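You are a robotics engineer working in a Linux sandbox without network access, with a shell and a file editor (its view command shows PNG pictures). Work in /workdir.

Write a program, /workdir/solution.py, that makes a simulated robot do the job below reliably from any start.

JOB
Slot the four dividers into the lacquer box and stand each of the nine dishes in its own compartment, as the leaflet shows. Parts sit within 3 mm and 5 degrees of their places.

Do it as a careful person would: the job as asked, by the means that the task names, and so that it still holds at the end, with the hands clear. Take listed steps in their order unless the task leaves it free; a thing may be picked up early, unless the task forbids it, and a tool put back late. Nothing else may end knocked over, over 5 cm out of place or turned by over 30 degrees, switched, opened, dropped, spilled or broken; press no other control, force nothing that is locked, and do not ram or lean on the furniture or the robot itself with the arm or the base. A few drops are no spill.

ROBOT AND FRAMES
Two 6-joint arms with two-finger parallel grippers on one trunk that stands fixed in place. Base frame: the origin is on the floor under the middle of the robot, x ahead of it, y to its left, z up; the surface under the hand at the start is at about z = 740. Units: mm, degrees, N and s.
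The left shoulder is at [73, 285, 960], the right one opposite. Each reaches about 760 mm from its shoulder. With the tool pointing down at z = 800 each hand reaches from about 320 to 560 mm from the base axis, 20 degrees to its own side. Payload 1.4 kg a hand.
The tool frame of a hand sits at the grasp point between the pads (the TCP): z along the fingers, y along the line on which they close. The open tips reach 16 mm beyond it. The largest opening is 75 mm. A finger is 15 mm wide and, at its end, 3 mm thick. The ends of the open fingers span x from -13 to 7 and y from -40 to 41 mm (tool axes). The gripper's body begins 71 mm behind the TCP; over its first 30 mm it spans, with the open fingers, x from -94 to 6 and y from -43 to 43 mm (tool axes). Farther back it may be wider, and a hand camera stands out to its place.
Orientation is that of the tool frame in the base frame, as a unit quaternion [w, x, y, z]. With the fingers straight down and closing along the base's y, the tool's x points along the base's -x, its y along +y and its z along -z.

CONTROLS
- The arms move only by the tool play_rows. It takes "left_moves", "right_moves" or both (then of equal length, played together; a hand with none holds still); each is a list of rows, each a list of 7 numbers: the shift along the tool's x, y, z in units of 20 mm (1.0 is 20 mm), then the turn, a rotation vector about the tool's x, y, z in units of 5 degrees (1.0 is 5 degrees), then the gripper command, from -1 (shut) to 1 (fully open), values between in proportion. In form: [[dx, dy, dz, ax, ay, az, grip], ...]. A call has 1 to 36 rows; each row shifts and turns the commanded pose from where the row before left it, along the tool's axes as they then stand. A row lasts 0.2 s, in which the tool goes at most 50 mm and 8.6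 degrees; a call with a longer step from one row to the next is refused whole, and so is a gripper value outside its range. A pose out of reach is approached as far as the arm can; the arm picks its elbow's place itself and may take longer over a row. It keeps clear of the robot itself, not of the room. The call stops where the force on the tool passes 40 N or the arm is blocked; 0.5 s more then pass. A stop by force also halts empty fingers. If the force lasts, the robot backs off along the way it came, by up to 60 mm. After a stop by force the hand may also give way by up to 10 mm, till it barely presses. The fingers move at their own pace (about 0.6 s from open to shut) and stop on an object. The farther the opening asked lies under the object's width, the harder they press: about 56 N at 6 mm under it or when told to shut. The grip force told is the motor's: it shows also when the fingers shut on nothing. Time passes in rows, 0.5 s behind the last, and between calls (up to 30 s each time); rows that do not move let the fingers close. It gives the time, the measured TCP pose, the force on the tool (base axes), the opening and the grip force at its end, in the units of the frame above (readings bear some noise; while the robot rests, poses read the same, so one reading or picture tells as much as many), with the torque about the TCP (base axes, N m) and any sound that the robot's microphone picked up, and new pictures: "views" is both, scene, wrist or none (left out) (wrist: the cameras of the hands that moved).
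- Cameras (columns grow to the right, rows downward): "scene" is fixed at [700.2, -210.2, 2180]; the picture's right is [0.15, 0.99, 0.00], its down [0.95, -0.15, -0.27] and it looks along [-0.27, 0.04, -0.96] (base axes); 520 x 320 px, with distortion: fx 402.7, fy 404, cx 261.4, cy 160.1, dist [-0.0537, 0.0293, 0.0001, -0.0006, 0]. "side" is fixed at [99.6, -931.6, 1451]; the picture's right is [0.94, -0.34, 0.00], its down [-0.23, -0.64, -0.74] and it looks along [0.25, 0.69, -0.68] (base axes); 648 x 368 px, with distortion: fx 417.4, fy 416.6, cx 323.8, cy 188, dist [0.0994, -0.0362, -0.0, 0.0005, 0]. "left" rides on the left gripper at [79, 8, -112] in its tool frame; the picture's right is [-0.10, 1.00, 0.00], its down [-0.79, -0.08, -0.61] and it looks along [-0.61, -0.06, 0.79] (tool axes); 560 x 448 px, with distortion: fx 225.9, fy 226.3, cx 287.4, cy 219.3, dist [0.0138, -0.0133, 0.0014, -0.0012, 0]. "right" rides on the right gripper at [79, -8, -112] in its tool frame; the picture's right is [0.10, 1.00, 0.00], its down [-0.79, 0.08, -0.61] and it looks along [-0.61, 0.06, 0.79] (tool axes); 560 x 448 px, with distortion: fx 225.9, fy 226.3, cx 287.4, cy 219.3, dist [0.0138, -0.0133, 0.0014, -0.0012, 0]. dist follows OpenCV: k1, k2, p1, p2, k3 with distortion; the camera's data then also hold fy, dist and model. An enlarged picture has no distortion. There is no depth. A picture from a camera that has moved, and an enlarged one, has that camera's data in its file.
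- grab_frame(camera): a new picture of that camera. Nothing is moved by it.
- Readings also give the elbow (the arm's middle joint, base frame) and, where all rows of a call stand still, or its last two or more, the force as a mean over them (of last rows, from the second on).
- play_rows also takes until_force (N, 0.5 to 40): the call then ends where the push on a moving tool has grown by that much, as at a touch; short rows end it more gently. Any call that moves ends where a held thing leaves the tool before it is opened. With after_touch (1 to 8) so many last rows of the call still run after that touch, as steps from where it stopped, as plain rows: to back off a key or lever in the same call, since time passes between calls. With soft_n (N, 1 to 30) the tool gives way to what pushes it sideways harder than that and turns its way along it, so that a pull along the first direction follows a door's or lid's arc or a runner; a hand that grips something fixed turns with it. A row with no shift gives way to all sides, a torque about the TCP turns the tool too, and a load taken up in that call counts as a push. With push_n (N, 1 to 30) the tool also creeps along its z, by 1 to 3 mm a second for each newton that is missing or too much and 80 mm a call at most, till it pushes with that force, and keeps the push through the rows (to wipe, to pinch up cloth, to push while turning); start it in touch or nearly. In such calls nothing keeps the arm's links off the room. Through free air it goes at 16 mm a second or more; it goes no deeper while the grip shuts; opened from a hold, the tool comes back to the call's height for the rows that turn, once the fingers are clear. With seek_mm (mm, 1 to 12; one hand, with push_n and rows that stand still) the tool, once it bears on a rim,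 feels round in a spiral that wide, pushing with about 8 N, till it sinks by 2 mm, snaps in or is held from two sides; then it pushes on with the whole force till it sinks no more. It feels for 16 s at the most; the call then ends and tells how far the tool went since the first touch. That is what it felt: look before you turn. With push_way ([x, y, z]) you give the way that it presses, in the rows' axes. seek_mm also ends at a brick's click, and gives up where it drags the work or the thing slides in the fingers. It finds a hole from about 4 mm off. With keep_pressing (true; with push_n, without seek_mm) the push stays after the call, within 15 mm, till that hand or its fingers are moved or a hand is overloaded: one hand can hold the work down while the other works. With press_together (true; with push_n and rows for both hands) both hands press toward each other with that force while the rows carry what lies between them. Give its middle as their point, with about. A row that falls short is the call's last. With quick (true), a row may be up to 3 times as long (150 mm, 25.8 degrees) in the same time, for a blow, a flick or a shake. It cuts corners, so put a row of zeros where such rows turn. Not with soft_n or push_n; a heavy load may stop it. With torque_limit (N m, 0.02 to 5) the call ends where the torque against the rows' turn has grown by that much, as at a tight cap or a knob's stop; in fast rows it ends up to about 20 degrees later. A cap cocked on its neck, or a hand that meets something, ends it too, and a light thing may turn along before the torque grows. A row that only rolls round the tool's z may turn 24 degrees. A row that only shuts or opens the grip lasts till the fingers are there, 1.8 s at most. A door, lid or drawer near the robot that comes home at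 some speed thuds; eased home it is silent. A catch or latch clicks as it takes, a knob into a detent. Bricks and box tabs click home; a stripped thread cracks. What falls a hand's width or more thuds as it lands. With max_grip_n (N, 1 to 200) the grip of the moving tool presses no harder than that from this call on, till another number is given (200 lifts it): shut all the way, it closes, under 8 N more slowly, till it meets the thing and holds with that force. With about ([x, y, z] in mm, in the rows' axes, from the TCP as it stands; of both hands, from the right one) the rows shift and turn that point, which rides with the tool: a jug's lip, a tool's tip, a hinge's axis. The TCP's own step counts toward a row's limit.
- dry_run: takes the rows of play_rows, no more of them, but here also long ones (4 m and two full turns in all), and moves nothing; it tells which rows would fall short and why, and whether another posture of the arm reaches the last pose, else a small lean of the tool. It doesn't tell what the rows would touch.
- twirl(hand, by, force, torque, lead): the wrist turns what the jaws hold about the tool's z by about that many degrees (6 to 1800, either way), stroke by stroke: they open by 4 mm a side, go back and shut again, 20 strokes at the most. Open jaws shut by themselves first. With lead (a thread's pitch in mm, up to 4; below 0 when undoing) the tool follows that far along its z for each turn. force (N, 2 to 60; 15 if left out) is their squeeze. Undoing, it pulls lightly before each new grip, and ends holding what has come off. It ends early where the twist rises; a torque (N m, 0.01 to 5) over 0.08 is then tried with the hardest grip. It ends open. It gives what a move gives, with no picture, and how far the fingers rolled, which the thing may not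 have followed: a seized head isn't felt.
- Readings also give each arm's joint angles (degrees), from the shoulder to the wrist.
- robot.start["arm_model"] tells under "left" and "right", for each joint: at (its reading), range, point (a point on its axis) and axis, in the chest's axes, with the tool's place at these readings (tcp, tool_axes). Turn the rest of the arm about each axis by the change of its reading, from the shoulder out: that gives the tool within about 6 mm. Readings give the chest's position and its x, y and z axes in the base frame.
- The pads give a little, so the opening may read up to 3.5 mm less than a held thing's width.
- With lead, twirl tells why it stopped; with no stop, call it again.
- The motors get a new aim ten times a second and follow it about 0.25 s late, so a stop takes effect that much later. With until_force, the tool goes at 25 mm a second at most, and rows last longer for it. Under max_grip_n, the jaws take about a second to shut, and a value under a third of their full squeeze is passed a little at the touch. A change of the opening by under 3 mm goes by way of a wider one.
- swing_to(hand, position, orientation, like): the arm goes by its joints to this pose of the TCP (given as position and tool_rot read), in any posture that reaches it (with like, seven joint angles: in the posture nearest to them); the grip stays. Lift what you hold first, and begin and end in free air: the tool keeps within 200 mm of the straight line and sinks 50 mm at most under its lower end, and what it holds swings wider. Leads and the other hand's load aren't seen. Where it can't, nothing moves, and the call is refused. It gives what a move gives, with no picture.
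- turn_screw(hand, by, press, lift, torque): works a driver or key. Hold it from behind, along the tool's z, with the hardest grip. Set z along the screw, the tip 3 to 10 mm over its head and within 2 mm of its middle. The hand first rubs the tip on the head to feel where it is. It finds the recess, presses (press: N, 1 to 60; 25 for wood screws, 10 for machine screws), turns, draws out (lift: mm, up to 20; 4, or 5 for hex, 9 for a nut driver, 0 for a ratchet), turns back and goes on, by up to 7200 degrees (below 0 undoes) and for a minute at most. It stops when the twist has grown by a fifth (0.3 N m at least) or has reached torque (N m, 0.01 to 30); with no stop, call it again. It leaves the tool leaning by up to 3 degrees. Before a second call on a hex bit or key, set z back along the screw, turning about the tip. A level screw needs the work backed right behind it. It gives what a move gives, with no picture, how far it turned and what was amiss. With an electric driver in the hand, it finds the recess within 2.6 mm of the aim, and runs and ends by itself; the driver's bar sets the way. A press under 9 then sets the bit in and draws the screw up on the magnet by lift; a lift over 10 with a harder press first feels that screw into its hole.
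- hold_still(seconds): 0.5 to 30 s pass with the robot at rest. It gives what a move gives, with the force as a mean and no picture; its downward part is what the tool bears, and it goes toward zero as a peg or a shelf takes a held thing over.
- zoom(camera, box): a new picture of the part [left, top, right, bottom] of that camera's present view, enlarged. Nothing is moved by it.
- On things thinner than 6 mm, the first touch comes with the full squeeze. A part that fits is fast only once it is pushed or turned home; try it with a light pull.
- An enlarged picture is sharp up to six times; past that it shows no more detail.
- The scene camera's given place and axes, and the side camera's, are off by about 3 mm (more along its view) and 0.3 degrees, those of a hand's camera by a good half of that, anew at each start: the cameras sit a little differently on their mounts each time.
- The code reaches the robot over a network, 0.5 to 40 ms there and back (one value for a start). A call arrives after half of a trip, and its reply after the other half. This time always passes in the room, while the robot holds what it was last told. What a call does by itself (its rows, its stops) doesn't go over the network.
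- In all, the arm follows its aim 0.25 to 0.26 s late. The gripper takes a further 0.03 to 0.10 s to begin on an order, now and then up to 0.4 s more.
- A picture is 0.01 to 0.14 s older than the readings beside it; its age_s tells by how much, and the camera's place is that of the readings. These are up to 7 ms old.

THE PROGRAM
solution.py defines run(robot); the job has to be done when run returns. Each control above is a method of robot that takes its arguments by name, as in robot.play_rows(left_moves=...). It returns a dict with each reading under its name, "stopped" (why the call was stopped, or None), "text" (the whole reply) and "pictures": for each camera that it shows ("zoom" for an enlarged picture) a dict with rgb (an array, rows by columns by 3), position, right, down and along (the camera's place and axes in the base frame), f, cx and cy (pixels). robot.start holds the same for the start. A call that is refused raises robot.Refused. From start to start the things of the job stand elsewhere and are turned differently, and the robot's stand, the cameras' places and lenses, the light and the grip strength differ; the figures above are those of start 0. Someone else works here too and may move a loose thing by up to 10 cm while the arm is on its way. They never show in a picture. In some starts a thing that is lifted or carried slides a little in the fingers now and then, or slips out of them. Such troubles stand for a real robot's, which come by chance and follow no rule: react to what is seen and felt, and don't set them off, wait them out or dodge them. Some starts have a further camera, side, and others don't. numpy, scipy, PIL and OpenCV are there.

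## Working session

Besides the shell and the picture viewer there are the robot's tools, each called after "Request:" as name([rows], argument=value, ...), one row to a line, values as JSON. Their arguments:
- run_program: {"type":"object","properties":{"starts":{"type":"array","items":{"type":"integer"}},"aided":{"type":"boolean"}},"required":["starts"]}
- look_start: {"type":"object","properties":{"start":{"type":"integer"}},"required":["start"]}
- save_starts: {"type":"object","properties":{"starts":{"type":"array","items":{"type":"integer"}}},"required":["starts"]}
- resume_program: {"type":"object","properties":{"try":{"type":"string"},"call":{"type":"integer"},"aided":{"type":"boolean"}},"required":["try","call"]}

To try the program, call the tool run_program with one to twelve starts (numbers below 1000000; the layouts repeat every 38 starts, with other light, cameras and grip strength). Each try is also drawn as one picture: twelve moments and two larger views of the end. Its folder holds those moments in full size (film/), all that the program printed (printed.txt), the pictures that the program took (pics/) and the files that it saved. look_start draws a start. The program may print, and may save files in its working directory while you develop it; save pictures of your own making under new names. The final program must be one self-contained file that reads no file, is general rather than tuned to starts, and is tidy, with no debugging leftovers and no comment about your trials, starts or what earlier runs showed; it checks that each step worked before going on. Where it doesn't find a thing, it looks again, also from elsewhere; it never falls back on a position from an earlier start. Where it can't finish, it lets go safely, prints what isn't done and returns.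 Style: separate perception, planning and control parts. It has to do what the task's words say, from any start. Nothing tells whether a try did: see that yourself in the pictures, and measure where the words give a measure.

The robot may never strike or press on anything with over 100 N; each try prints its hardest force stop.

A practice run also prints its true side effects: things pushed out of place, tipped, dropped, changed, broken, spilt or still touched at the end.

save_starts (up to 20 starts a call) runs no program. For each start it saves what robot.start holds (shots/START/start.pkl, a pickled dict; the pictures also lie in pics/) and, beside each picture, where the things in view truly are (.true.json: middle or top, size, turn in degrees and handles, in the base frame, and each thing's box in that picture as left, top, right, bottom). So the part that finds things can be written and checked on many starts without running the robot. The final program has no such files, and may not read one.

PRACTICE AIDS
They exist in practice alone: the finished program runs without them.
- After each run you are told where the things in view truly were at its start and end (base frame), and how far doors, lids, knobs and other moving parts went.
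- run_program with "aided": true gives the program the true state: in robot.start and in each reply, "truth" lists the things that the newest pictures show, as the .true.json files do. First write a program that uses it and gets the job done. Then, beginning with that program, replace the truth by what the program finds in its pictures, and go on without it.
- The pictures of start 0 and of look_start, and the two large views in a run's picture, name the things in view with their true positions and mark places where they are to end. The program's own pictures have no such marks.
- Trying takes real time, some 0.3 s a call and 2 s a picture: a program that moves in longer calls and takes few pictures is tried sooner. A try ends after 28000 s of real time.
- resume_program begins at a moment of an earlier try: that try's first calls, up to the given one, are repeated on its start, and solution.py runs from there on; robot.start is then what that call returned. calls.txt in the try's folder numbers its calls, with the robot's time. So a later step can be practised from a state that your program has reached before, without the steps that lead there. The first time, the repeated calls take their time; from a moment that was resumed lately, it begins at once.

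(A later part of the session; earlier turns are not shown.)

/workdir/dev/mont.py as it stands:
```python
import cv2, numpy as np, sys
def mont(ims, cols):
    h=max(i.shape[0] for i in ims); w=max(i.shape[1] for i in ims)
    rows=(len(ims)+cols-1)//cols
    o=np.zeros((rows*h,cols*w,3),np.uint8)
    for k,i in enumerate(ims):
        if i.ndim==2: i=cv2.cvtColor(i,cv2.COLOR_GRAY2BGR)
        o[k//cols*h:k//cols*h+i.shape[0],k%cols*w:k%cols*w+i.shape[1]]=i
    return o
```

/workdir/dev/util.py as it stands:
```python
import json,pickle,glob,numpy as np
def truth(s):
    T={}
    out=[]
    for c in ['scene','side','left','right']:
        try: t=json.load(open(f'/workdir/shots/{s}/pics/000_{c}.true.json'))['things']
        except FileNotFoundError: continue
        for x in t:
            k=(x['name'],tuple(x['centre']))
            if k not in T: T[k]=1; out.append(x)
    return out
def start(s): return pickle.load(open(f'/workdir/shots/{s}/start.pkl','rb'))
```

View /workdir/runs/062_start237/film.png

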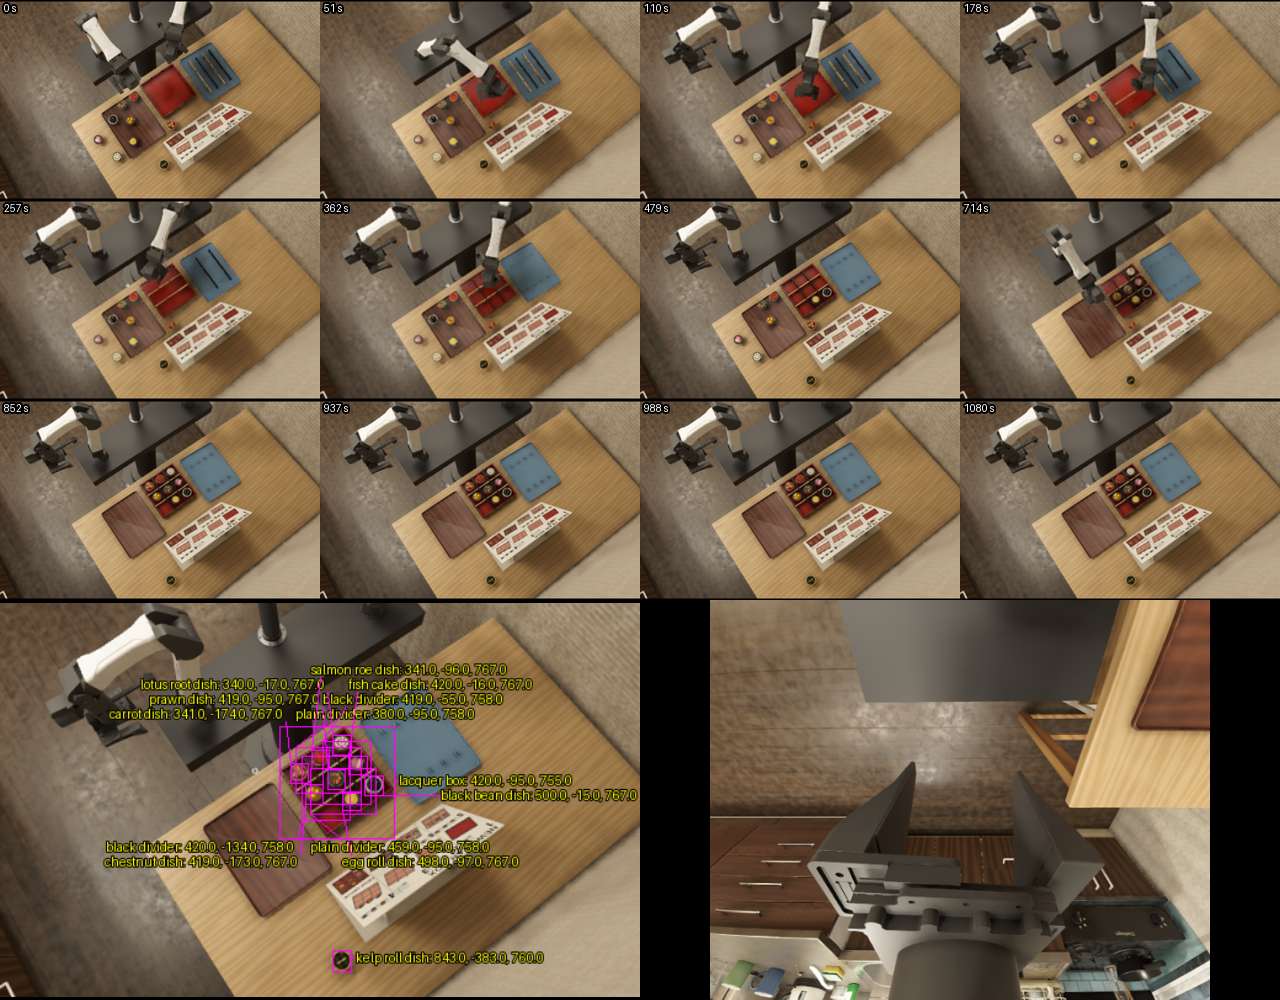

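```bash
cd /workdir; cat src/p4_plan.py
```

```text
# ======================================================================================================
# Planning: what goes where, how to hold it, and by which way
# ======================================================================================================

# The leaflet's steps, in the box's frame: plain dividers across, black ones over them, then the dishes row by row.
SLOTS = ([("plain", level_pose((x, 0, BOX_FLOOR), 90)) for x in (SLOT_AT, -SLOT_AT)]
         + [("black", level_pose((0, y, BOX_FLOOR), 0)) for y in (-SLOT_AT, SLOT_AT)])
ROWS = (("black bean", "egg roll", "kelp roll"), ("fish cake", "prawn", "chestnut"),
        ("lotus root", "salmon roe", "carrot"))
CELLS = {name: pose((2 * SLOT_AT * (1 - row), 2 * SLOT_AT * (1 - column), BOX_FLOOR))
         for row, names in enumerate(ROWS) for column, name in enumerate(names)}

PARKED = {"left": np.array([55.0, -10, 115, 75, 0, 0]), "right": np.array([-100.0, -10, 115, 75, 0, 0])}
# Views of the box for calibration: ahead of its middle, aside, above the table, turned, and least lean.
CALIBRATION_VIEWS = ((-20, 0, 165, 0, 5), (0, 20, 140, 50, 5), (0, -20, 130, -50, 5), (-10, 0, 90, 0, -5),
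                     (50, 0, 90, 0, 30), (-30, 50, 85, 30, 0), (-30, -50, 85, -30, 0), (-70, 0, 90, 0, 15))
# Views over the table: how far outward the arm swings, how far it reaches, and how far outward the hand is turned.
LOOKOUTS = ((10, 520, 50), (0, 460, -40), (-10, 280, -10), (-20, 340, 60), (20, 520, -20), (30, 340, 70),
            (-40, 400, -80), (10, 580, 10))
# Views of a single dish: how far beyond it the fingers hang, and how the hand is turned.
CLOSE_VIEWS = ((0, 0), (20, 50), (20, -50), (60, 85), (60, -85), (100, 85), (100, -85),
               (-50, 0), (-100, 0), (-160, 0), (-220, 0))
HALF_TURN, LOW_CORNER = level_pose((0, 0, 0), 180), pose(-X * BAR_HALF)
BAR_OPENING, BAR_RELEASE, EDGE_OPENING, DISH_OPENING = 26.0, 14.0, 34.0, 63.0
HAND_ROOM = (((-35, -22, -55), (20, 22, 20)), ((-100, -48, -300), (100, 48, -50)))    # what one hand leaves the other
SURE_REACH = 705.0              # beyond this, only a look from near by tells whether the fingertips get to a dish
BOX_NEAREST = 285.0             # with its middle any nearer, the arms' plate keeps the hands from the box's front
RAKE_RUN_UP = 14.0              # a divider that is to draw a dish nearer comes down so far beside it
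BAR_SLOPE = 3.0                 # a divider goes in with the end under the camera lower by this angle


def title(name):
    return f"{name} {'dish' if name in CELLS else 'divider'}"


@dataclass
class Layout:
    """Where the things are believed to be."""
    box: np.ndarray = None
    leaflet: np.ndarray = None
    racked: list = field(default_factory=list)      # loose dividers, as (kind, pose)
    filled: list = field(default_factory=list)      # dividers that are in, as (kind, pose in the box's frame)
    dishes: dict = field(default_factory=dict)
    placed: set = field(default_factory=set)        # dishes that were seen to stand in their places
    spots: list = field(default_factory=list)       # where a dish could stand, if nothing else does
    table: np.ndarray = None
    other_hand: np.ndarray = None                   # its pose while both hands are over the table

    def on_table(self, point, margin):
        return np.all((point[:2] > self.table[0] - margin) & (point[:2] < self.table[1] + margin))

    def is_far(self, name):
        return all(np.hypot(*(self.dishes[name][:3, 3] - root)[:2]) > SURE_REACH for root in ARM_ROOT.values())

    def in_box(self, points, margin=0.0):
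        return np.abs(apply(inv(self.box), points)[..., :2]).max(-1) < BOX_OUTER + margin

    def has_room(self, name, place):
        return all(distance(upright(frame), place) > 58 for other, frame in self.dishes.items() if other != name)

    def rests(self, name, near, cells=True):
        """Free places where this dish can be put down for a while, the nearest first."""
        places = [spot for spot in self.spots if not self.in_box(spot[:3, 3], DISH_RADIUS + 10)]
        places += [self.box @ cell for other, cell in CELLS.items() if other != name and cells]
        return sorted(filter(partial(self.has_room, name), places), key=partial(distance, near))

    def beside(self, bar):
        """A place on the tray between the clips of this divider and the next ones, on the side with more room."""
        return max((bar @ pose(side * 25 * Y) for side in (-1, 1)),
                   key=lambda place: min((distance(place, other) for _, other in self.racked), default=0))

    def solids(self, model, without=None):
        """What is in an arm's way."""
        wall = ((BOX_LINER, -BOX_OUTER, 0), (BOX_OUTER, BOX_OUTER, BOX_TOP))
        bar = ((-BAR_HALF, -BAR_SIDE, 0), (BAR_HALF, BAR_SIDE, BAR_TOP))
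        solids = [Solid(np.eye(4), (-2000, -2000, 0), (2000, 2000, TABLE_Z - 2)), Solid(model.base, *ARM_PLATE, 9),
                  Solid(np.eye(4), (-2000, WALL_Y, 0), (2000, 2000, 2000))]
        if self.box is not None:
            solids += [Solid(self.box @ level_pose((0, 0, 0), 90 * quarter), *wall) for quarter in range(4)]
            solids += [Solid(self.box @ frame, *bar) for _, frame in self.filled]
        for _, frame in self.racked:
            solids += [Solid(frame, *bar), Solid(frame, *BAR_CLIP), Solid(frame @ HALF_TURN, *BAR_CLIP)]
        solids += [Solid(frame, (0, 0, 0), (0, 0, DISH_TOP), DISH_RADIUS)
                   for name, frame in self.dishes.items() if name != without]
        if self.other_hand is not None:
            solids += [Solid(self.other_hand, *extent) for extent in HAND_ROOM]
        return solids + self.sheets()

    def sheets(self):
        sheet = ((-6, -LEAFLET_HALF - 3, 0), (15, LEAFLET_HALF + 3, LEAFLET_LENGTH + 10))
        return [] if self.leaflet is None else [Solid(self.leaflet @ pose(rotation=turn(Y * LEAFLET_LEAN)), *sheet)]

    def screened(self, model, tools, points):
        """Whether the arms' plate or the leaflet hides these points, or nearly, from a hand at these poses."""
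        lines = np.linspace(tools[..., :3, :3] @ HAND_CAMERA + tools[..., :3, 3], points, 12)
        screens = [Solid(model.base, *ARM_PLATE), *self.sheets()]
        return np.min([screen.distance(lines) for screen in screens], (0, 1)) < 8


@dataclass
class Solid:
    """A cuboid between two corners, widened sideways by a radius."""
    frame: np.ndarray
    low: tuple
    high: tuple
    radius: float = 0.0

    def distance(self, points):
        local = (points - self.frame[:3, 3]) @ self.frame[:3, :3]
        x, y, up = np.moveaxis(np.maximum(self.low - local, local - self.high), -1, 0)
        out = np.hypot(np.maximum(x, 0), np.maximum(y, 0)) + np.minimum(np.maximum(x, y), 0) - self.radius
        return np.hypot(np.maximum(out, 0), np.maximum(up, 0)) + np.minimum(np.maximum(out, up), 0)


@dataclass
class Grasp:
    tool: np.ndarray        # the tool's pose in the part's frame
    cost: float
    firm: bool = True       # good for a long way and for an exact end
    short: float = 0.0      # by how much the fingers should go farther, if the arm is long enough
    edgewise: bool = False  # across a divider's height


@dataclass
class Station:
    """How a hand stands at one end of a move."""
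    spin: np.ndarray        # how the grasp is turned on the part, as a pose
    way: np.ndarray         # the shift by which it comes and leaves


@dataclass
class Move:
    side: str
    grasp: Grasp
    pick: Station
    cost: float
    stopover: np.ndarray = None     # where a dish is put down to be taken anew
    stroke: np.ndarray = None       # the poses through which a divider goes to draw a dish nearer


@dataclass
class Load:
    """The part in the hand."""
    name: str               # a dish's name or a divider's kind
    pose: np.ndarray        # in the tool's frame
    grasp: Grasp
    stopover: np.ndarray = None
    origin: np.ndarray = None
    sag_doubt: float = 0.0  # by how much more than it seems a divider may hang down, once it has slid
    setbacks: int = 0

    def fills(self, width, squarely=False):
        """Whether fingers that are so far apart can have this part between them."""
        if self.name in CELLS:
            return (45 if squarely else 35) < width < 54
        return 18 < width < 26 if self.grasp.edgewise else 1.2 < width < 7.5

    @property
    def free_width(self):
        return DISH_OPENING - 2 if self.name in CELLS else EDGE_OPENING if self.grasp.edgewise else BAR_RELEASE

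    def corners(self, tool):
        return apply(tool @ self.pose, DISH_HULL if self.name in CELLS else BAR_HULL)

    def balls(self):
        balls = DISH_BALLS if self.name in CELLS else BAR_BALLS
        return np.column_stack([apply(self.pose, balls[:, :3]), balls[:, 3]])


def hand_pose(point, yaw=0.0, lean=0.0, bank=0.0, pad=(0, 0, 0)):
    """The tool's pose that brings the place pad on the fingers to point. A positive lean lowers the camera."""
    rotation = turn(Z * yaw) @ turn(X * bank) @ turn(-Y * lean) @ TOOL_DOWN
    return pose(point - rotation @ np.asarray(pad, float), rotation)


def hand_balls(side, opening):
    """The hand as balls (x, y, z, radius) in the tool's frame, a small margin included."""
    balls = [(*HAND_CAMERA + Y * (8 if side == "left" else -8), 16), (55, 0, -117, 12), (28, 0, -117, 12),
             (-44, -20, -72, 36), (-44, 20, -72, 36), (-44, 0, -120, 38), (-44, 0, -166, 42)]
    balls += [(x, y, z, 5) for x in (-94, -44, 6) for y in (-43, 0, 43) for z in (-62, -100)]
    for z in (16, 8, 0, -10, -20, -32, -45, -57):
        back, thickness = (np.interp(-z, -FINGER[:, 0], FINGER[:, k]) for k in (1, 2))
        balls += [(x, sign * (opening / 2 + y), z, 1.5 - z / 25) for sign in (-1, 1)
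                  for x, y in ((back, 0), (back, thickness), ((back + FINGER_FRONT) / 2, thickness),
                               (FINGER_FRONT, thickness), (FINGER_FRONT, 0))]
    return np.array(balls, float)


# A divider's lower edge, and the same with room for its far end to sag on the way.
EDGE_BALLS = np.array([(x, 0, 3, 5) for x in np.linspace(-BAR_HALF, BAR_HALF, 25)])
BAR_BALLS = np.array([(x, y, min(z, -4 - x / 8), radius) for x, y, z, radius in EDGE_BALLS])
DISH_BALLS = np.array([(*point, 6) for height in (6, 31) for point in circle(12) * 20 + height * Z])


def clearance(tools, balls, solids):
    """The least gap between the balls and the solids, for each tool pose."""
    centres = np.einsum("nij,bj->nbi", tools[:, :3, :3], balls[:, :3]) + tools[:, None, :3, 3]
    gaps = np.full(len(tools), 50.0)
    for solid in solids:
        near = solid.distance(tools[:, :3, 3]) < 230
        gaps[near] = np.minimum(gaps[near], (solid.distance(centres[near]) - balls[:, 3]).min(1))
    return gaps


def strain(model, tools):
    """How awkward the postures for these poses are; infinite for those that the arm cannot hold steadily."""
    joints = model.joints(tools)
    _, _, elbow, pitch, sideways, roll = np.moveaxis(np.abs(joints), -1, 0)
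    excess = np.stack([(model.least_elbow + 32 - elbow) / 14, (elbow - 135) / 15, (pitch - 78) / 6,
                       sideways / 35, (roll - 90) / 20])
    possible = (joints > JOINT_MIN + 2).all(-1) & (joints < JOINT_MAX - 2).all(-1) & (elbow > model.least_elbow)
    unlucky = sum(4 * np.exp(-(((joints - posture) / 15) ** 2).sum(-1)) for posture in model.setbacks)
    return np.where(possible, (np.maximum(excess, 0) ** 2).sum(0) + unlucky, np.inf)


def stations(model, layout, place, grasps, spins, ways, balls, without=None, spin_costs=0.0):
    """For each grasp, the cost of holding a part at this place, and the best way to stand there."""
    tools, solids = place @ spins @ np.array([grasp.tool for grasp in grasps])[:, None], layout.solids(model, without)

    def add_cost(cost, shift, weight):
        open_ = np.isfinite(cost)
        if open_.any():
            cost[open_] += weight * strain(model, pose(shift) @ tools[open_])
            open_ = np.isfinite(cost)
            gaps = clearance(pose(shift) @ tools[open_], balls, solids)
            cost[open_] += np.where(gaps < 0, np.inf, 2 * weight * np.exp(-np.abs(gaps) / 4))
        return cost

    there = add_cost(np.zeros(tools.shape[:2]) + spin_costs, np.zeros(3), 1.0)
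    costs, chosen = np.full(len(grasps), np.inf), [None] * len(grasps)
    for rank, way in enumerate(ways):
        total = np.where(np.isinf(costs)[:, None], there + 3 * rank, np.inf)
        total = add_cost(add_cost(total, way, 0.2), way / 2, 0.1)
        left = tools[np.isfinite(total)]
        total[np.isfinite(total)] += np.where(layout.screened(model, pose(way) @ left, left[:, :3, 3]), np.inf, 0)
        for index in np.flatnonzero(np.isfinite(total).any(1)):
            costs[index], chosen[index] = total[index].min(), Station(spins[total[index].argmin()], way)
    return costs, chosen


def viewpoint(model, layout, point, yaw, least_lean):
    """An easy and clear pose for looking down from about this point, or None."""
    tools = np.array([hand_pose(point, yaw, lean) for lean in sorted(range(least_lean, 50, 5), key=abs)])
    gaps = clearance(tools, hand_balls(model.side, FULL_OPENING), layout.solids(model))
    easy = (strain(model, tools) < 2) & (gaps > 18)
    return tools[easy.argmax()] if easy.any() else None


def calibration_views(model, layout):
    """Poses for looking at the box, each chosen with the model as it has been learnt by then."""
    frame = level_pose(layout.box[:3, 3], bearing(layout.box[:3, 3] - ARM_ROOT[model.side]))
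    tools = (viewpoint(model, layout, apply(frame, (ahead, aside, height)), yaw_of(frame) + yaw, least_lean)
             for ahead, aside, height, yaw, least_lean in CALIBRATION_VIEWS)
    return (tool for tool in tools if tool is not None)


def lookouts(model, layout):
    """Poses from which the hand's camera covers the table as far as the arm reaches."""
    root, outward = ARM_ROOT[model.side], np.sign(ARM_ROOT[model.side][1])
    tools = [viewpoint(model, layout, apply(level_pose(root, outward * swing), (reach, 0, -60)), outward * yaw, 0)
             for swing, reach, yaw in LOOKOUTS]
    return [tool for tool in tools if tool is not None]


def nearest_arms(point):
    """The sides, first the one whose arm is at the easier distance from this point."""
    return sorted(ARM_ROOT, key=lambda side: abs(np.linalg.norm(point - ARM_ROOT[side]) - 430))


def close_views(models, layout, point):
    """Hands and poses from which a camera sees this point from near by, with nothing in the way."""
    views = []
    for side in nearest_arms(point):
        frame = level_pose(point, bearing(point - ARM_ROOT[side]))
        for ahead, yaw in CLOSE_VIEWS:
            tool = viewpoint(models[side], layout, apply(frame, (ahead, 0, 85)), yaw_of(frame) + yaw, -10)
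            if tool is not None and not layout.screened(models[side], pose(-20 * X) @ tool, point - 20 * X):
                views.append((side, tool))
< truncated lines 282-300 >
...f carrying_pose(model, layout, load, tool):
    """The tool's pose with the divider's far end tipped up, so that it catches on nothing if it sags on the way."""
    corner = tool @ load.pose @ LOW_CORNER
    tools = corner @ pose(rotation=turn(np.outer((-14, -10, -6), Y))) @ inv(corner) @ tool
    gaps = clearance(tools, hand_balls(model.side, 2 * BAR_SIDE), layout.solids(model))
    return next(iter(tools[np.isfinite(strain(model, tools)) & (gaps > 4)]), tool)


def entry_pose(depth, gap, aside, slope, swing):
    """A divider on its way in, in its slot's frame: its low corner is depth under the rim and gap from the wall."""
    return pose((gap - BOX_INNER, aside, BOX_TOP - BOX_FLOOR - depth), turn((0, -slope, swing))) @ pose(X * BAR_HALF)


def between_pads(part, height):
    """A part's pose in the tool's frame once the pads have closed on it at this height and set it straight."""
    up = unit(part[:3, 2] * [1, 0, 1])
    return pose(apply(part, Z * height) * [1, 0, 1] - up * height, np.column_stack([np.cross(Y, up), Y, up]))


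# How a divider stands in its slot's frame when one end or both have stayed on the rim.
HIGH_STANDS = [pose(Z * height, turn(Y * slope)) for height, slope in ((12, 5.6), (12, -5.6), (23, 0))]

# A divider is held near one end, so that the camera looks straight down on that end and its slot; by a clip, high up.
BAR_GRASPS = [Grasp(hand_pose((-offset, 0, height), lean=lean, pad=8 * Z),
                    ((lean + 5) / 22) ** 2 + ((offset - 55) / 25) ** 2 + (height - 17) / 4)
              for lean in range(-15, 46, 5) for offset in (55, 62, 69, 78, 90, 106)
              for height in ((17, 22) if offset < BAR_CLIP[0][0] else (22,))]

# For drawing a far dish nearer, it is held so that it lengthens the arm.
RAKE_GRASPS = [Grasp(hand_pose((-offset, 0, 17), lean=lean, pad=8 * Z), (lean / 18) ** 2)
               for lean in range(35, 56, 5) for offset in (62, 69, 78)]

# One that has fallen over is held by its edges, with the fingertips.
EDGE_GRASPS = [Grasp(BAR_MIDDLE @ pose(rotation=turn(X * roll)) @ hand_pose(-Z * BAR_SIDE, yaw, lean, pad=16 * Z),
                     (lean / 20) ** 2, edgewise=True)
               for roll in (-90, 90) for yaw in (0, 180) for lean in range(-20, 41, 10)]
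# Where that hand may hold it nearly upright for the other.
OFFERS = np.array([pose((x, y, TABLE_Z + 90), turn(Z * yaw) @ turn(X * roll)) for x, y, yaw, roll
                   in itertools.product((360, 420, 480), range(-180, 181, 60), range(0, 360, 20), (-15, 15))])

# The box is pushed along with the fingers astride its back wall.
WALL_GRASPS = [Grasp(hand_pose((BOX_INNER, aside, BOX_TOP - 7), 90 * side, bank=-22 * side, pad=8 * Z), abs(aside) / 9)
               for aside in (0, -18, 18) for side in (-1, 1)]

# A dish is held across its middle. Fingertips alone draw a far one nearer, and a banked hand reaches under the plate.
DISH_GRASPS = ([Grasp(hand_pose(height * Z, lean=lean, pad=8 * Z), (lean / 28) ** 2 + (height - 26) / 4)
                for lean in range(-25, 51, 5) for height in (26, 31)]
               + [Grasp(hand_pose((5 - short, 0, height), lean=lean, pad=(3, 0, 16)),
                        cost + (short / 4.5) ** 3, False, short)
                  for lean, height, cost in ((50, 26, 7), (56, 26, 8), (59, 28, 9), (62, 30, 10), (64, 33, 12))
                  for short in range(0, 10, 3)]
               + [Grasp(hand_pose(height * Z, lean=lean, bank=bank, pad=8 * Z), (bank / 8) ** 2 + height / 8, False)
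                  for lean in (-40, -30, -20) for bank in (-20, 0, 20) for height in (28, 35)])
BAR_WAYS = (58 * Z, 58 * Z - 12 * X)
DISH_WAYS = (50 * Z, 50 * Z - 12 * X, 36 * Z + 36 * X)


def bar_stations(model, layout, place, grasps, opening, spins=(np.eye(4), HALF_TURN)):
    return stations(model, layout, place, grasps, np.array(spins), BAR_WAYS, hand_balls(model.side, opening))


def plan_bar(models, layout, index, slot):
    """The best way to take one of the standing dividers for this slot, or None."""
    moves, bar = [], layout.racked[index][1]
    afterwards = replace(layout, racked=layout.racked[:index] + layout.racked[index + 1:])
    for side, model in models.items():
        pick_costs, picks = bar_stations(model, layout, bar, BAR_GRASPS, BAR_OPENING)
        costs = 0.5 * pick_costs + bar_stations(model, afterwards, layout.box @ slot, BAR_GRASPS, BAR_RELEASE)[0]
        moves += [Move(side, grasp, pick, grasp.cost + cost)
                  for grasp, pick, cost in zip(BAR_GRASPS, picks, costs) if np.isfinite(cost)]
    return min(moves, key=lambda move: move.cost, default=None)


def in_line(first, second):
    """Whether two frames lie along the same divider."""
    return abs((inv(first) @ second)[1, 3]) < 15 and abs(first[:3, 0] @ second[:3, 0]) > np.cos(np.radians(4))


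def squared(bar):
    """The pose of a divider if it lay flat or stood straight."""
    roll = (np.degrees(np.arctan2(bar[2, 2], bar[2, 1])) + 45) % 90 - 45
    return bar @ BAR_MIDDLE @ pose(rotation=turn(X * roll)) @ inv(BAR_MIDDLE)


def plan_pick(models, layout, part, grasps, opening):
    """The best way to get one of these grasps on a part, or None."""
    moves = []
    for side, model in models.items():
        costs, picks = bar_stations(model, layout, part, grasps, opening, (np.eye(4),))
        moves += [Move(side, grasp, pick, grasp.cost + cost)
                  for grasp, pick, cost in zip(grasps, picks, costs) if np.isfinite(cost)]
    return min(moves, key=lambda move: move.cost, default=None)


def plan_handover(giver, taker, layout, load, slot):
    """Where one arm best holds a divider upright, and how the other takes it for this slot; or None."""
    tools, plans = OFFERS @ load.grasp.tool, []
    clear = clearance(tools, hand_balls(giver.side, EDGE_OPENING), layout.solids(giver)) > 8
    costs = np.where(clear, strain(giver, tools) + strain(giver, tools @ pose(-50 * Z)), np.inf)
    for index in np.argsort(costs)[:40]:
        both = replace(layout, racked=layout.racked + [(load.name, OFFERS[index])], other_hand=tools[index])
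        move = plan_bar({taker.side: taker}, both, len(layout.racked), slot)
        if move and np.isfinite(costs[index]):
            plans.append((costs[index] + move.cost, tools[index], move))
    return min(plans, key=lambda plan: plan[0])[1:] if plans else None


def dish_stations(model, layout, name, dish, grasps, rolls=(0,)):
    """The pads may take a dish from any side. A fallen one may stay somewhat askew, as it then tips onto its foot."""
    fallen, balls = tilt_of(dish) > FALLEN, hand_balls(model.side, DISH_OPENING)
    skews = range(-26, 27, 13) if fallen else (0,)
    yaws, rolls, skews = np.array(list(itertools.product(range(-180, 180, 10), rolls, skews))).T
    turns = (dish[:3, :3] if fallen else np.eye(3)) @ turn(np.outer(yaws, Z)) @ turn(np.outer(rolls + skews, Y))
    costs = (skews / 13) ** 2
    if fallen:
        balls = np.concatenate([balls, hand_balls(model.side, 2 * DISH_RADIUS + 2)])
        camera_heights = np.array([grasp.tool[:3, :3] @ HAND_CAMERA for grasp in grasps]) @ turns[:, 2].T
        costs = costs + (np.maximum(60 - camera_heights, 0) / 20) ** 2
    spins = pose(DISH_MIDDLE, turns) @ pose(-DISH_MIDDLE)
    return stations(model, layout, upright(dish), grasps, spins, DISH_WAYS, balls, name, costs)


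def plan_rest(model, layout, load, places):
    """The first of these places where the hand can put its load down, turned to suit the hand, and the way there."""
    for place in places:
        if load.name in CELLS:
            place = upright(place)
            (put,) = dish_stations(model, layout, load.name, place, [load.grasp])[1]
        else:
            (put,) = bar_stations(model, layout, place, [load.grasp], load.free_width)[1]
        if put:
            return place @ put.spin, put.way
    return None


def plan_righting(model, layout, load, place):
    """The grasp by which a held dish is best brought here. It changes only if the dish would not tip onto its foot."""
    if tilt_of(load.grasp.tool @ load.pose) < 30:
        return load.grasp
    grasps = [load.grasp] + [grasp for grasp in DISH_GRASPS if grasp.firm]
    tilts = np.array([tilt_of(grasp.tool @ load.pose) + 4 * (grasp is not load.grasp) for grasp in grasps])
    return grasps[np.argmin(tilts + dish_stations(model, layout, load.name, place, grasps)[0])]


def plan_dish(models, layout, name, rests=()):
    """The first of the cheapest moves that bring a dish to its compartment, by way of these resting places, or None."""
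    places = [layout.dishes[name], layout.box @ CELLS[name], *rests]
    if not layout.has_room(name, places[1]):
        return None
    holding = np.array([grasp.cost for grasp in DISH_GRASPS])
    loose = np.array([not grasp.firm for grasp in DISH_GRASPS])
    points = np.array([place[:3, 3] for place in places])
    lengths = np.linalg.norm(points[:, None] - points, axis=-1)[..., None]
    effort = 5 + holding + lengths * np.where(loose, 0.04, 0.002) + 15 * (layout.in_box(points)[:, None] & loose)
    effort[:, 1] += holding
    if layout.is_far(name):
        effort[0, 1] = np.inf
    sides, steps, picks = list(models), [], []
    for side in sides:
        costs, chosen = zip(*(dish_stations(models[side], layout, name, place, DISH_GRASPS) for place in places))
        steps.append(0.6 * np.array(costs)[:, None] + costs + effort)
        picks.append(chosen[0])
    steps = np.stack(steps, 2)
    totals, onward = dijkstra(steps.min((2, 3)).T, indices=1, return_predecessors=True)
    if onward[0] < 0:
        return None
    hand, index = np.unravel_index(steps[0, onward[0]].argmin(), steps.shape[2:])
    stopover = places[onward[0]] if onward[0] > 1 else None
    return Move(sides[hand], DISH_GRASPS[index], picks[hand][index], totals[0], stopover)


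def plan_turning(models, layout, name):
    """For a dish that cannot be righted as it lies: a move that lays it on its side within easy reach, or None."""
    moves = []
    for side, model in models.items():
        pick_costs, picks = dish_stations(model, layout, name, layout.dishes[name], DISH_GRASPS, rolls=(-90, 90))
        for rest in layout.rests(name, pose(ARM_ROOT[side] + 340 * X))[:4]:
            costs = pick_costs + dish_stations(model, layout, name, rest, DISH_GRASPS)[0]
            moves += [Move(side, grasp, pick, grasp.cost + cost, rest)
                      for grasp, pick, cost in zip(DISH_GRASPS, picks, costs) if np.isfinite(cost)]
    return min(moves, key=lambda move: move.cost, default=None)


def strokes(model, layout, name):
    """The clear ways for a slanting divider to push a dish along a spiral toward the arm, and where it then stands."""
    root, solids = ARM_ROOT[model.side], layout.solids(model, name)
    outward = layout.dishes[name][:3, 3] - root
    reach = np.hypot(*outward[:2])
    for side, slant, gain, slope in itertools.product((-1, 1), range(10, 36, 5), (20, 30, 40), (3, 8, 13)):
        gains = np.linspace(-RAKE_RUN_UP * np.sin(np.radians(slant)), gain, 8)
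        bearings = bearing(outward) + side * np.degrees(gains / reach) / np.tan(np.radians(slant))
        rays = pose(root + Z * outward, turn(np.outer(bearings, Z)))
        dishes = rays @ pose(np.outer(reach - gains, X), turn(Z * side * slant))
        bars = dishes @ pose((25, -side * (DISH_RADIUS + BAR_SIDE), 12), turn(Y * slope)) @ pose(-X * BAR_HALF)
        if (layout.on_table(dishes[-1, :3, 3], -60) and clearance(raised(dishes[1:], 5), DISH_BALLS, solids).min() > 3
                and clearance(bars, EDGE_BALLS, solids).min() > 3):
            yield bars, dishes[-1]


def plan_rake(models, layout, name):
    """The best way to take the last divider out of the box and draw a far dish nearer with it, or None."""
    moves, bar = [], layout.box @ layout.filled[-1][1]
    holding = np.array([grasp.cost for grasp in DISH_GRASPS])
    for side, model in models.items():
        pick_costs, picks = bar_stations(model, layout, bar, RAKE_GRASPS, BAR_OPENING)
        cramped = np.isinf(bar_stations(model, layout, pose(10 * Z - 12 * X) @ bar, RAKE_GRASPS, BAR_RELEASE)[0])
        pick_costs += 10 * cramped      # putting it back takes more room than taking it out
        balls, solids = hand_balls(side, 2 * BAR_SIDE), layout.solids(model)
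        for stroke, place in strokes(model, layout, name):
            costs = pick_costs + [grasp.cost + strain(model, stroke @ grasp.tool).max() for grasp in RAKE_GRASPS]
            clear = [index for index in np.argsort(costs) if np.isfinite(costs[index])
                     and clearance(stroke @ RAKE_GRASPS[index].tool, balls, solids).min() > 3]
            for index in clear[:1]:
                afterwards = (dish_stations(model, layout, name, place, DISH_GRASPS)[0] + holding).min()
                moves.append(Move(side, RAKE_GRASPS[index], picks[index], costs[index] + afterwards, place, stroke))
    return min((move for move in moves if np.isfinite(move.cost)), key=lambda move: move.cost, default=None)


def glide(model, start, end, arch=0.0, held=None, pace=1.0):
    """Postures from one to another, one a row. The tool's height changes evenly, and a held part keeps its tilt."""
    first, last = model.tool(start), model.tool(end)
    rows = max(np.abs(end - start).max() / 4, np.linalg.norm((last - first)[:3, 3]) / 25, arch / 8) / pace
    shares = np.sin(np.linspace(0, np.pi / 2, int(rows + np.sqrt(rows)) + 3)[1:]) ** 2
    path = start + np.outer(shares, end - start)
    if rows * pace < 3:
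        return path
    for joints, share in zip(path[:-1], shares):
        tool, righting = model.tool(joints), np.zeros(3)
        rise = first[2, 3] + share * (last - first)[2, 3] + arch * np.sin(np.pi * share) ** 0.6 - tool[2, 3]
        if held is not None:
            up = unit(((first + share * (last - first)) @ held)[:3, 2])
            righting = np.degrees(np.cross((tool @ held)[:3, 2], up))
        free = [1, 3, 4, 5]
        joints[free] += np.linalg.solve(joint_jacobian(model.tool, joints)[2:, free], [rise, *righting])
    return np.clip(path, JOINT_MIN + 1, JOINT_MAX - 1)


def route(model, start, end, balls, solids, held=None):
    """The plainest path between two postures that keeps clear, or None."""
    def gaps(path):
        return clearance(np.array([model.tool(joints) for joints in path]), balls, solids)

    needed = min(3.0, gaps([start, end]).min() - 1)
    for arch in (0, 15, 35, 70):
        path = glide(model, start, end, arch, held)
        if gaps(path).min() >= needed:
            return path
    for share, (shoulder, elbow) in itertools.product((0.5, 0.0, 1.0), ((15, 100), (10, 85), (25, 75))):
        via = start + share * (end - start)
        via[1:4] = shoulder, elbow, min(via[1:4].sum() - shoulder - elbow, 86)
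        path = np.concatenate([glide(model, start, via, 0, held), glide(model, via, end, 0, held)])
        if gaps(path).min() >= needed:
            return path
    return None
```

```bash
cd /workdir; awk '$2>355 && $2<425' runs/062_start237/calls.txt | grep -v zoom; ls runs/062_start237/pics | grep -v json | tr '\n' ' ' | cut -c1-2600; sed -n 1,75p src/p5_arm.py; grep -n "ARM_ROOT\s*=\|WORK_AREA\s*=\|BAR_HALF.*=\|LEAFLET_HALF.*=" src/p0_base.py
```

```text
178 357.8 s play_rows
179 360.4 s play_rows
180 360.4 s grab_frame
181 361.6 s play_rows
182 364.7 s play_rows
183 368.3 s play_rows
184 368.3 s grab_frame
185 376.3 s play_rows
186 377.1 s swing_to
187 383.0 s play_rows
188 383.1 s grab_frame
189 385.2 s play_rows
190 387.6 s play_rows
191 387.6 s grab_frame
192 388.8 s play_rows
193 391.8 s play_rows
194 397.8 s play_rows
195 397.8 s grab_frame
196 400.1 s play_rows
197 401.7 s play_rows
198 404.2 s play_rows
199 405.8 s play_rows
200 405.8 s grab_frame
201 407.7 s play_rows
202 409.2 s play_rows
203 410.8 s play_rows
204 410.8 s grab_frame
205 412.1 s play_rows
206 414.9 s play_rows
207 414.9 s grab_frame
208 421.0 s play_rows
209 421.1 s grab_frame
210 423.0 s play_rows
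000_left.png 000_right.png 000_scene.png 000_side.png 010_scene.png 011_zoom.png 012_zoom.png 013_zoom.png 014_zoom.png 015_zoom.png 016_zoom.png 017_zoom.png 018_zoom.png 019_zoom.png 023_right.png 026_right.png 029_right.png 031_right.png 034_right.png 036_right.png 039_right.png 041_right.png 048_left.png 050_left.png 053_left.png 055_left.png 058_left.png 060_left.png 063_left.png 065_left.png 068_scene.png 069_zoom.png 070_zoom.png 071_zoom.png 072_zoom.png 073_zoom.png 074_zoom.png 075_zoom.png 076_zoom.png 077_zoom.png 080_left.png 082_left.png 086_left.png 095_left.png 096_zoom.png 098_left.png 104_left.png 107_left.png 110_left.png 114_left.png 119_left.png 121_left.png 123_left.png 127_left.png 135_left.png 136_zoom.png 139_left.png 143_left.png 146_left.png 151_left.png 153_left.png 155_left.png 159_left.png 167_left.png 168_zoom.png 171_left.png 173_left.png 176_left.png 180_left.png 184_left.png 186_left.png 189_left.png 192_left.png 200_left.png 201_zoom.png 203_left.png 206_left.png 209_left.png 214_left.png 219_right.png 222_right.png 226_right.png 232_right.png 236_right.png 239_right.png 241_right.png 246_right.png 250_right.png 253_right.png 255_right.png 258_right.png 262_right.png 267_scene.png 268_zoom.png 269_zoom.png 270_zoom.png 271_zoom.png 272_zoom.png 273_zoom.png 274_zoom.png 275_zoom.png 276_zoom.png 277_scene.png 278_zoom.png 279_zoom.png 280_zoom.png 281_zoom.png 282_zoom.png 283_zoom.png 284_zoom.png 285_zoom.png 286_zoom.png 289_right.png 292_right.png 295_right.png 299_right.png 303_right.png 306_right.png 310_right.png 313_right.png 315_right.png 319_right.png 323_right.png 326_right.png 328_right.png 331_right.png 334_right.png 337_right.png 341_right.png 344_right.png 348_right.png 351_right.png 354_right.png 357_right.png 361_right.png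 364_right.png 369_right.png 372_right.png 375_right.png 378_right.png 382_right.png 385_right.png 389_right.png 392_right.png 395_right.png 398_right.png 402_right.png 405_right.png 407_right.png 410_right.png 416_scene.png 417_zoom.png 418_zoom.png 419_zoom.png 420_zoom.png 421_zoom.png 422_zoom.png 423_zoom.png 424_zoom.png 425_zoom.png 426_scene.png 427_zoom.png 428_zoom.png 429_zoom.png 430_zoom.png 431_zoom.png 432_zoom.png 433_zoom.png 434_zoom.png 435_zoom.png 438_right.png 442_scene.png 443_zoom.png 444_zoom.png 445_zoom.png 446_zoom.png 447_zoom.png 448_zoom.png 449_zoom.png 450_zoom.png 451_zoom.png 452_scene.png 453_zoom.png 454_zoom.png 455_zoom.png 456_zoom.png 457_zoom.png 458_zoom.png 459_zoom.png 460_zoom.png 461_zoom.png 464_right.png 468_scene.png 469_zoom.png 470_zo
# ======================================================================================================
# Control: one arm
# ======================================================================================================

class Trouble(Exception):
    """A step did not work out."""


def enlarged(robot, camera, corner, size):
    return View(robot.zoom(camera=camera, box=[int(edge) for edge in (*corner, *(corner + size))])["pictures"]["zoom"])


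class ArmModel:
    """Where the tool truly is at given joint readings: joint offsets, and small shifts of root and tool."""

    DOUBT = np.array([2.0] * 6 + [10.0] * 3 + [1.5] * 3 + [0.3] * 3)
    NOISE = np.array([1.0] * 3 + [0.25] * 3)

    def __init__(self, side):
        self.side = side
        self.setbacks = []      # postures in which the present step went wrong; the next try takes others
        self.forget()

    def forget(self):
        self.errors, self.sightings = np.zeros(len(self.DOUBT)), []
        self.base = np.eye(4)       # where the robot stands by this arm's readings, in the fixed camera's terms

    def tool(self, joints, errors=None):
        errors = self.errors if errors is None else errors
        return pose(errors[6:9]) @ forward(self.side, joints + errors[:6]) @ nudge(errors[9:])

    def joints(self, tool):
        return inverse(self.side, pose(-self.errors[6:9]) @ tool @ inv(nudge(self.errors[9:]))) - self.errors[:6]

    @property
    def least_elbow(self):
        """The more the hand's pitch differs from its reading, the sooner a straighter elbow gains no more reach."""
        return min(25 + 3 * abs(self.errors[1:4].sum()), 44)

    def reaches(self, tool):
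        joints = self.joints(tool)
        return np.all((joints > JOINT_MIN) & (joints < JOINT_MAX + 1)) and joints[2] > self.least_elbow - 4

    def stretched(self, tool, farther):
        """The pose, moved along the pads: outward by up to so much, or a little inward if the arm is too short."""
        along = unit(np.cross(tool[:3, 1], Z))
        outward = along * np.sign(along @ (tool[:3, 3] - ARM_ROOT[self.side]))
        tools = pose(np.outer(np.arange(farther, -5, -0.5), outward)) @ tool
        return tools[np.argmax(self.joints(tools)[:, 2] > self.least_elbow)]

    def learn(self, joints, tool):
        def misfit(errors):
            return np.concatenate([twist(self.tool(at, errors), seen) / self.NOISE for at, seen in self.sightings]
                                  + [errors / self.DOUBT])

        self.sightings.append((joints, tool))
        self.errors = least_squares(misfit, self.errors, loss="soft_l1", f_scale=2.0, max_nfev=8).x
        shifts = [(seen - forward(self.side, at))[:3, 3] for at, seen in self.sightings]
        self.base = pose(np.mean(shifts, 0) * [1, 1, 0])


class Arm:
    """Moves one arm by its joints, leaning on each by its friction, and takes its hand's pictures."""

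    FRICTION = np.array([0.39, 0.57, 0.48, 0.44, 0.53, 0.44])    # how far a moving joint trails its command,
    REACH_FRICTION = np.array([0, 0.85, 0, 0, 0, 0]) / 1000      # and how much farther for each mm of reach
    SCATTER = np.array([0.05, 0.13, 0.28, 0.12, 0.09, 0.09])     # how far it may still land from its aim
    STIFFNESS = np.array([1400.0] * 3 + [175.0] * 3)             # N mm for each degree
    JOINT_SETS = np.array(list(itertools.product((False, True), repeat=6))[1:])

    def __init__(self, robot, side):
        self.robot, self.side, self.model = robot, side, ArmModel(side)
        self.opening, self.mount = FULL_OPENING, None
        self.weight, self.droop = 0.0, np.zeros(6)
        self._read(robot.start)
22:WORK_AREA = ((60, -720), (980, 620))
31:BAR_HALF, BAR_SIDE, BAR_TOP = 118.5, 2.5, 23.0
43:LEAFLET_HALF, LEAFLET_LENGTH, LEAFLET_LEAN = 210.0, 297.0, 30.0
46:ARM_ROOT = {"left": np.array([60.0, 300.0, 960.0]), "right": np.array([60.0, -300.0, 960.0])}
```

```bash
cd /workdir; grep -n "" runs/062_start237/calls.txt | sed -n 205,270p | cut -d: -f2 | tr '\n' ';'; python3 - <<'E'
from PIL import Image
ns=['219_right','222_right','226_right','262_right','267_scene','438_right']
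im=Image.new('RGB',(560*3,448*2))
for i,n in enumerate(ns):
    a=Image.open(f'runs/062_start237/pics/{n}.png'); a.thumbnail((560,448)); im.paste(a,(560*(i%3),448*(i//3)))
im.save('/tmp/m237.png')
E
cat dev/lib.py | head -60; ls dev dev/t36 2>/dev/null | tr '\n' ' '
```

```text
205 412.1 s play_rows;206 414.9 s play_rows;207 414.9 s grab_frame;208 421.0 s play_rows;209 421.1 s grab_frame;210 423.0 s play_rows;211 425.6 s play_rows;212 427.1 s play_rows;213 427.2 s grab_frame;214 428.4 s play_rows;215 431.1 s play_rows;216 436.2 s play_rows;217 436.2 s grab_frame;218 438.3 s play_rows;219 440.6 s play_rows;220 440.7 s grab_frame;221 442.3 s play_rows;222 442.3 s grab_frame;223 443.5 s play_rows;224 446.3 s play_rows;225 446.3 s grab_frame;226 462.1 s play_rows;227 463.3 s play_rows;228 463.3 s grab_frame;229 465.1 s play_rows;230 465.9 s swing_to;231 473.7 s play_rows;232 474.8 s play_rows;233 474.9 s grab_frame;234 474.9 s zoom;235 474.9 s zoom;236 475.0 s zoom;237 475.0 s zoom;238 475.0 s zoom;239 475.1 s zoom;240 475.1 s zoom;241 475.1 s zoom;242 475.2 s zoom;243 479.3 s grab_frame;244 479.3 s zoom;245 479.4 s zoom;246 479.4 s zoom;247 479.4 s zoom;248 479.5 s zoom;249 479.5 s zoom;250 479.5 s zoom;251 479.6 s zoom;252 479.6 s zoom;253 490.1 s play_rows;254 490.8 s play_rows;255 490.9 s grab_frame;256 513.5 s play_rows;257 513.6 s grab_frame;258 515.9 s play_rows;259 518.2 s play_rows;260 518.3 s grab_frame;261 520.7 s play_rows;262 522.2 s play_rows;263 523.8 s play_rows;264 523.8 s grab_frame;265 525.0 s play_rows;266 527.7 s play_rows;267 534.8 s play_rows;268 534.8 s grab_frame;269 536.9 s play_rows;270 539.3 s play_rows;import glob,sys,pickle,json,time
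sys.path.insert(0,'/workdir/dev')
from mont import mont
import util
for _f in sorted(glob.glob('/workdir/src/p*.py')): exec(compile(open(_f).read(),_f,'exec'))
np.set_printoptions(precision=2,suppress=True,linewidth=180)
def rpose(r,s):
    q=r[s+'_tool_rot']; return pose(r[s+'_position'],Rotation.from_quat(list(q[1:])+[q[0]]).as_matrix())
def draw(view,sets,mask=None,scale=1):
    im=np.ascontiguousarray(view.rgb[...,::-1].astype(np.uint8))
    if mask is not None: im[cv2.morphologyEx(mask,cv2.MORPH_GRADIENT,np.ones((2,2)))>0]=(255,0,255)
    im=cv2.resize(im,None,fx=scale,fy=scale,interpolation=cv2.INTER_CUBIC)
    for (fn,T),col in zip(sets,[(0,255,0),(255,255,0),(0,255,255),(255,0,0)]*9):
        p=view.project(apply(T,fn(apply(inv(T),view.pose[:3,3]))[:,0])); p=p[view.shows(p)]
        for u in (p+.5)*scale-.5: cv2.circle(im,tuple(np.round(u*8).astype(int)),4,col,-1,cv2.LINE_AA,3)
    return im
def load(f):
    d=json.load(open(f[:-4]+'.json')); d['rgb']=cv2.imread(f)[...,::-1]; return d
def truths(run):
    L=pickle.load(open(run+'/log.pkl','rb')); return L
def surveys():
    import os
    for r in sorted(glob.glob('/workdir/runs/010_*')+glob.glob('/workdir/runs/008_*')):
        s=int(r.split('start')[1]); f=f'/workdir/dev/cache/mosaic{s}.pkl'
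        if not os.path.exists(f):
            L=pickle.load(open(r+'/log.pkl','rb')); v=stitched(View(L['scene']),[View(t) for t in L['tiles']],3)
            os.makedirs('/workdir/dev/cache',exist_ok=True); pickle.dump(packed(v),open(f,'wb'))
        yield s,View(pickle.load(open(f,'rb'))),util.truth(s)
def packed(v):
    r,d,a,p=v.pose[:3].T
    return dict(rgb=v.rgb.clip(0,255).astype(np.uint8),position=p,right=r,down=d,along=a,f=v.focal[0],fy=v.focal[1],cx=v.centre[0],cy=v.centre[1],dist=v.distortion)
def runlog(run):
    r=glob.glob(f'/workdir/runs/{run}')[0]; return pickle.load(open(r+'/log.pkl','rb'))
def unpack(e):
    d=dict(e['view']); d['rgb']=cv2.imdecode(d['png'],1)[...,::-1]; v=View(d)
    if e['wrist']: v.hidden=v.covered([PLATE_HULL,*gripper_solids(e['tool'],e['width']+1)],2)
    return v
def shown(e,scale=1,marks=True):
    v=unpack(e); im=draw(v,[(partial(globals()[f['name']],**f['kw']),f['pose']) for f in e['fits'][-(3 if e['wrist'] else 40):] if f['name'] in globals() and marks],None,scale); return im
wrap=lambda a,p=360.:(a+p/2)%p-p/2
dev: NOTES.md a.png b.png bars.py base0.py build.py cache crop.py drop.py drop2.py dropbar.py e.py e1.py e2.py e3.py e4.py e5.py e6.py e7.py e8.py e9.py ed.py exp.py exp1.py exp2.py exp3.py exp4.py exp_fine.py far.py fartest.py force1.py g1.py g2.py g3.py g4.py k.py kin0.py lib.py lint.py m0.png m12.png m24.png m36.png measure.py mklooks.py mont.py o0.txt o1.txt onlybars.py ov.py ov.sh poses3.pkl raketest.py resume.py rk.sh rows.npy show.py src_020 src_023 src_024 src_bak_0030 src_bak_0050 src_bak_0220 src_bak_0310 src_bak_0420 src_bak_0440 src_bak_0530 src_bak_0700 src_bak_2010 src_bak_2200 src_bak_2350 stretch.py sum.sh sum2.sh t1.py t10.py t100.py t101.py t102.py t103.py t104.py t105.py t106.py t107.py t108.py t109.py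 t11.py t110.py t111.py t112.py t113.py t114.py t115.py t116.py t117.py t118.py t119.py t12.py t120.py t121.py t122.py t123.py t124.py t125.py t126.py t13.py t14.py t15.py t16.py t17.py t18.py t2.py t20.py t21.py t22.py t23.py t24.py t25.py t26.py t3.py t30.py t31.py t32.py t33.py t34.py t35.py t36.py t37.py t38.py t39.py t4.py t40.py t41.py t42.py t43.py t44.py t45.py t46.py t47.py t48.py t49.py t5.py t50.py t51.py t52.py t53.py t54.py t55.py t56.py t57.py t58.py t59.py t6.py t60.py t61.py t62.py t63.py t64.py t7.py t70.py t71.py t72.py t73.py t74.py t75.py t76.py t77.py t8.py t80.py t81.py t82.py t83.py t84.py t85.py t86.py t87.py t88.py t89.py t9.py t90.py t91.py t92.py t93.py t94.py t95.py t96.py t97.py t98.py t99.py trace.py util.py view0.py 
```

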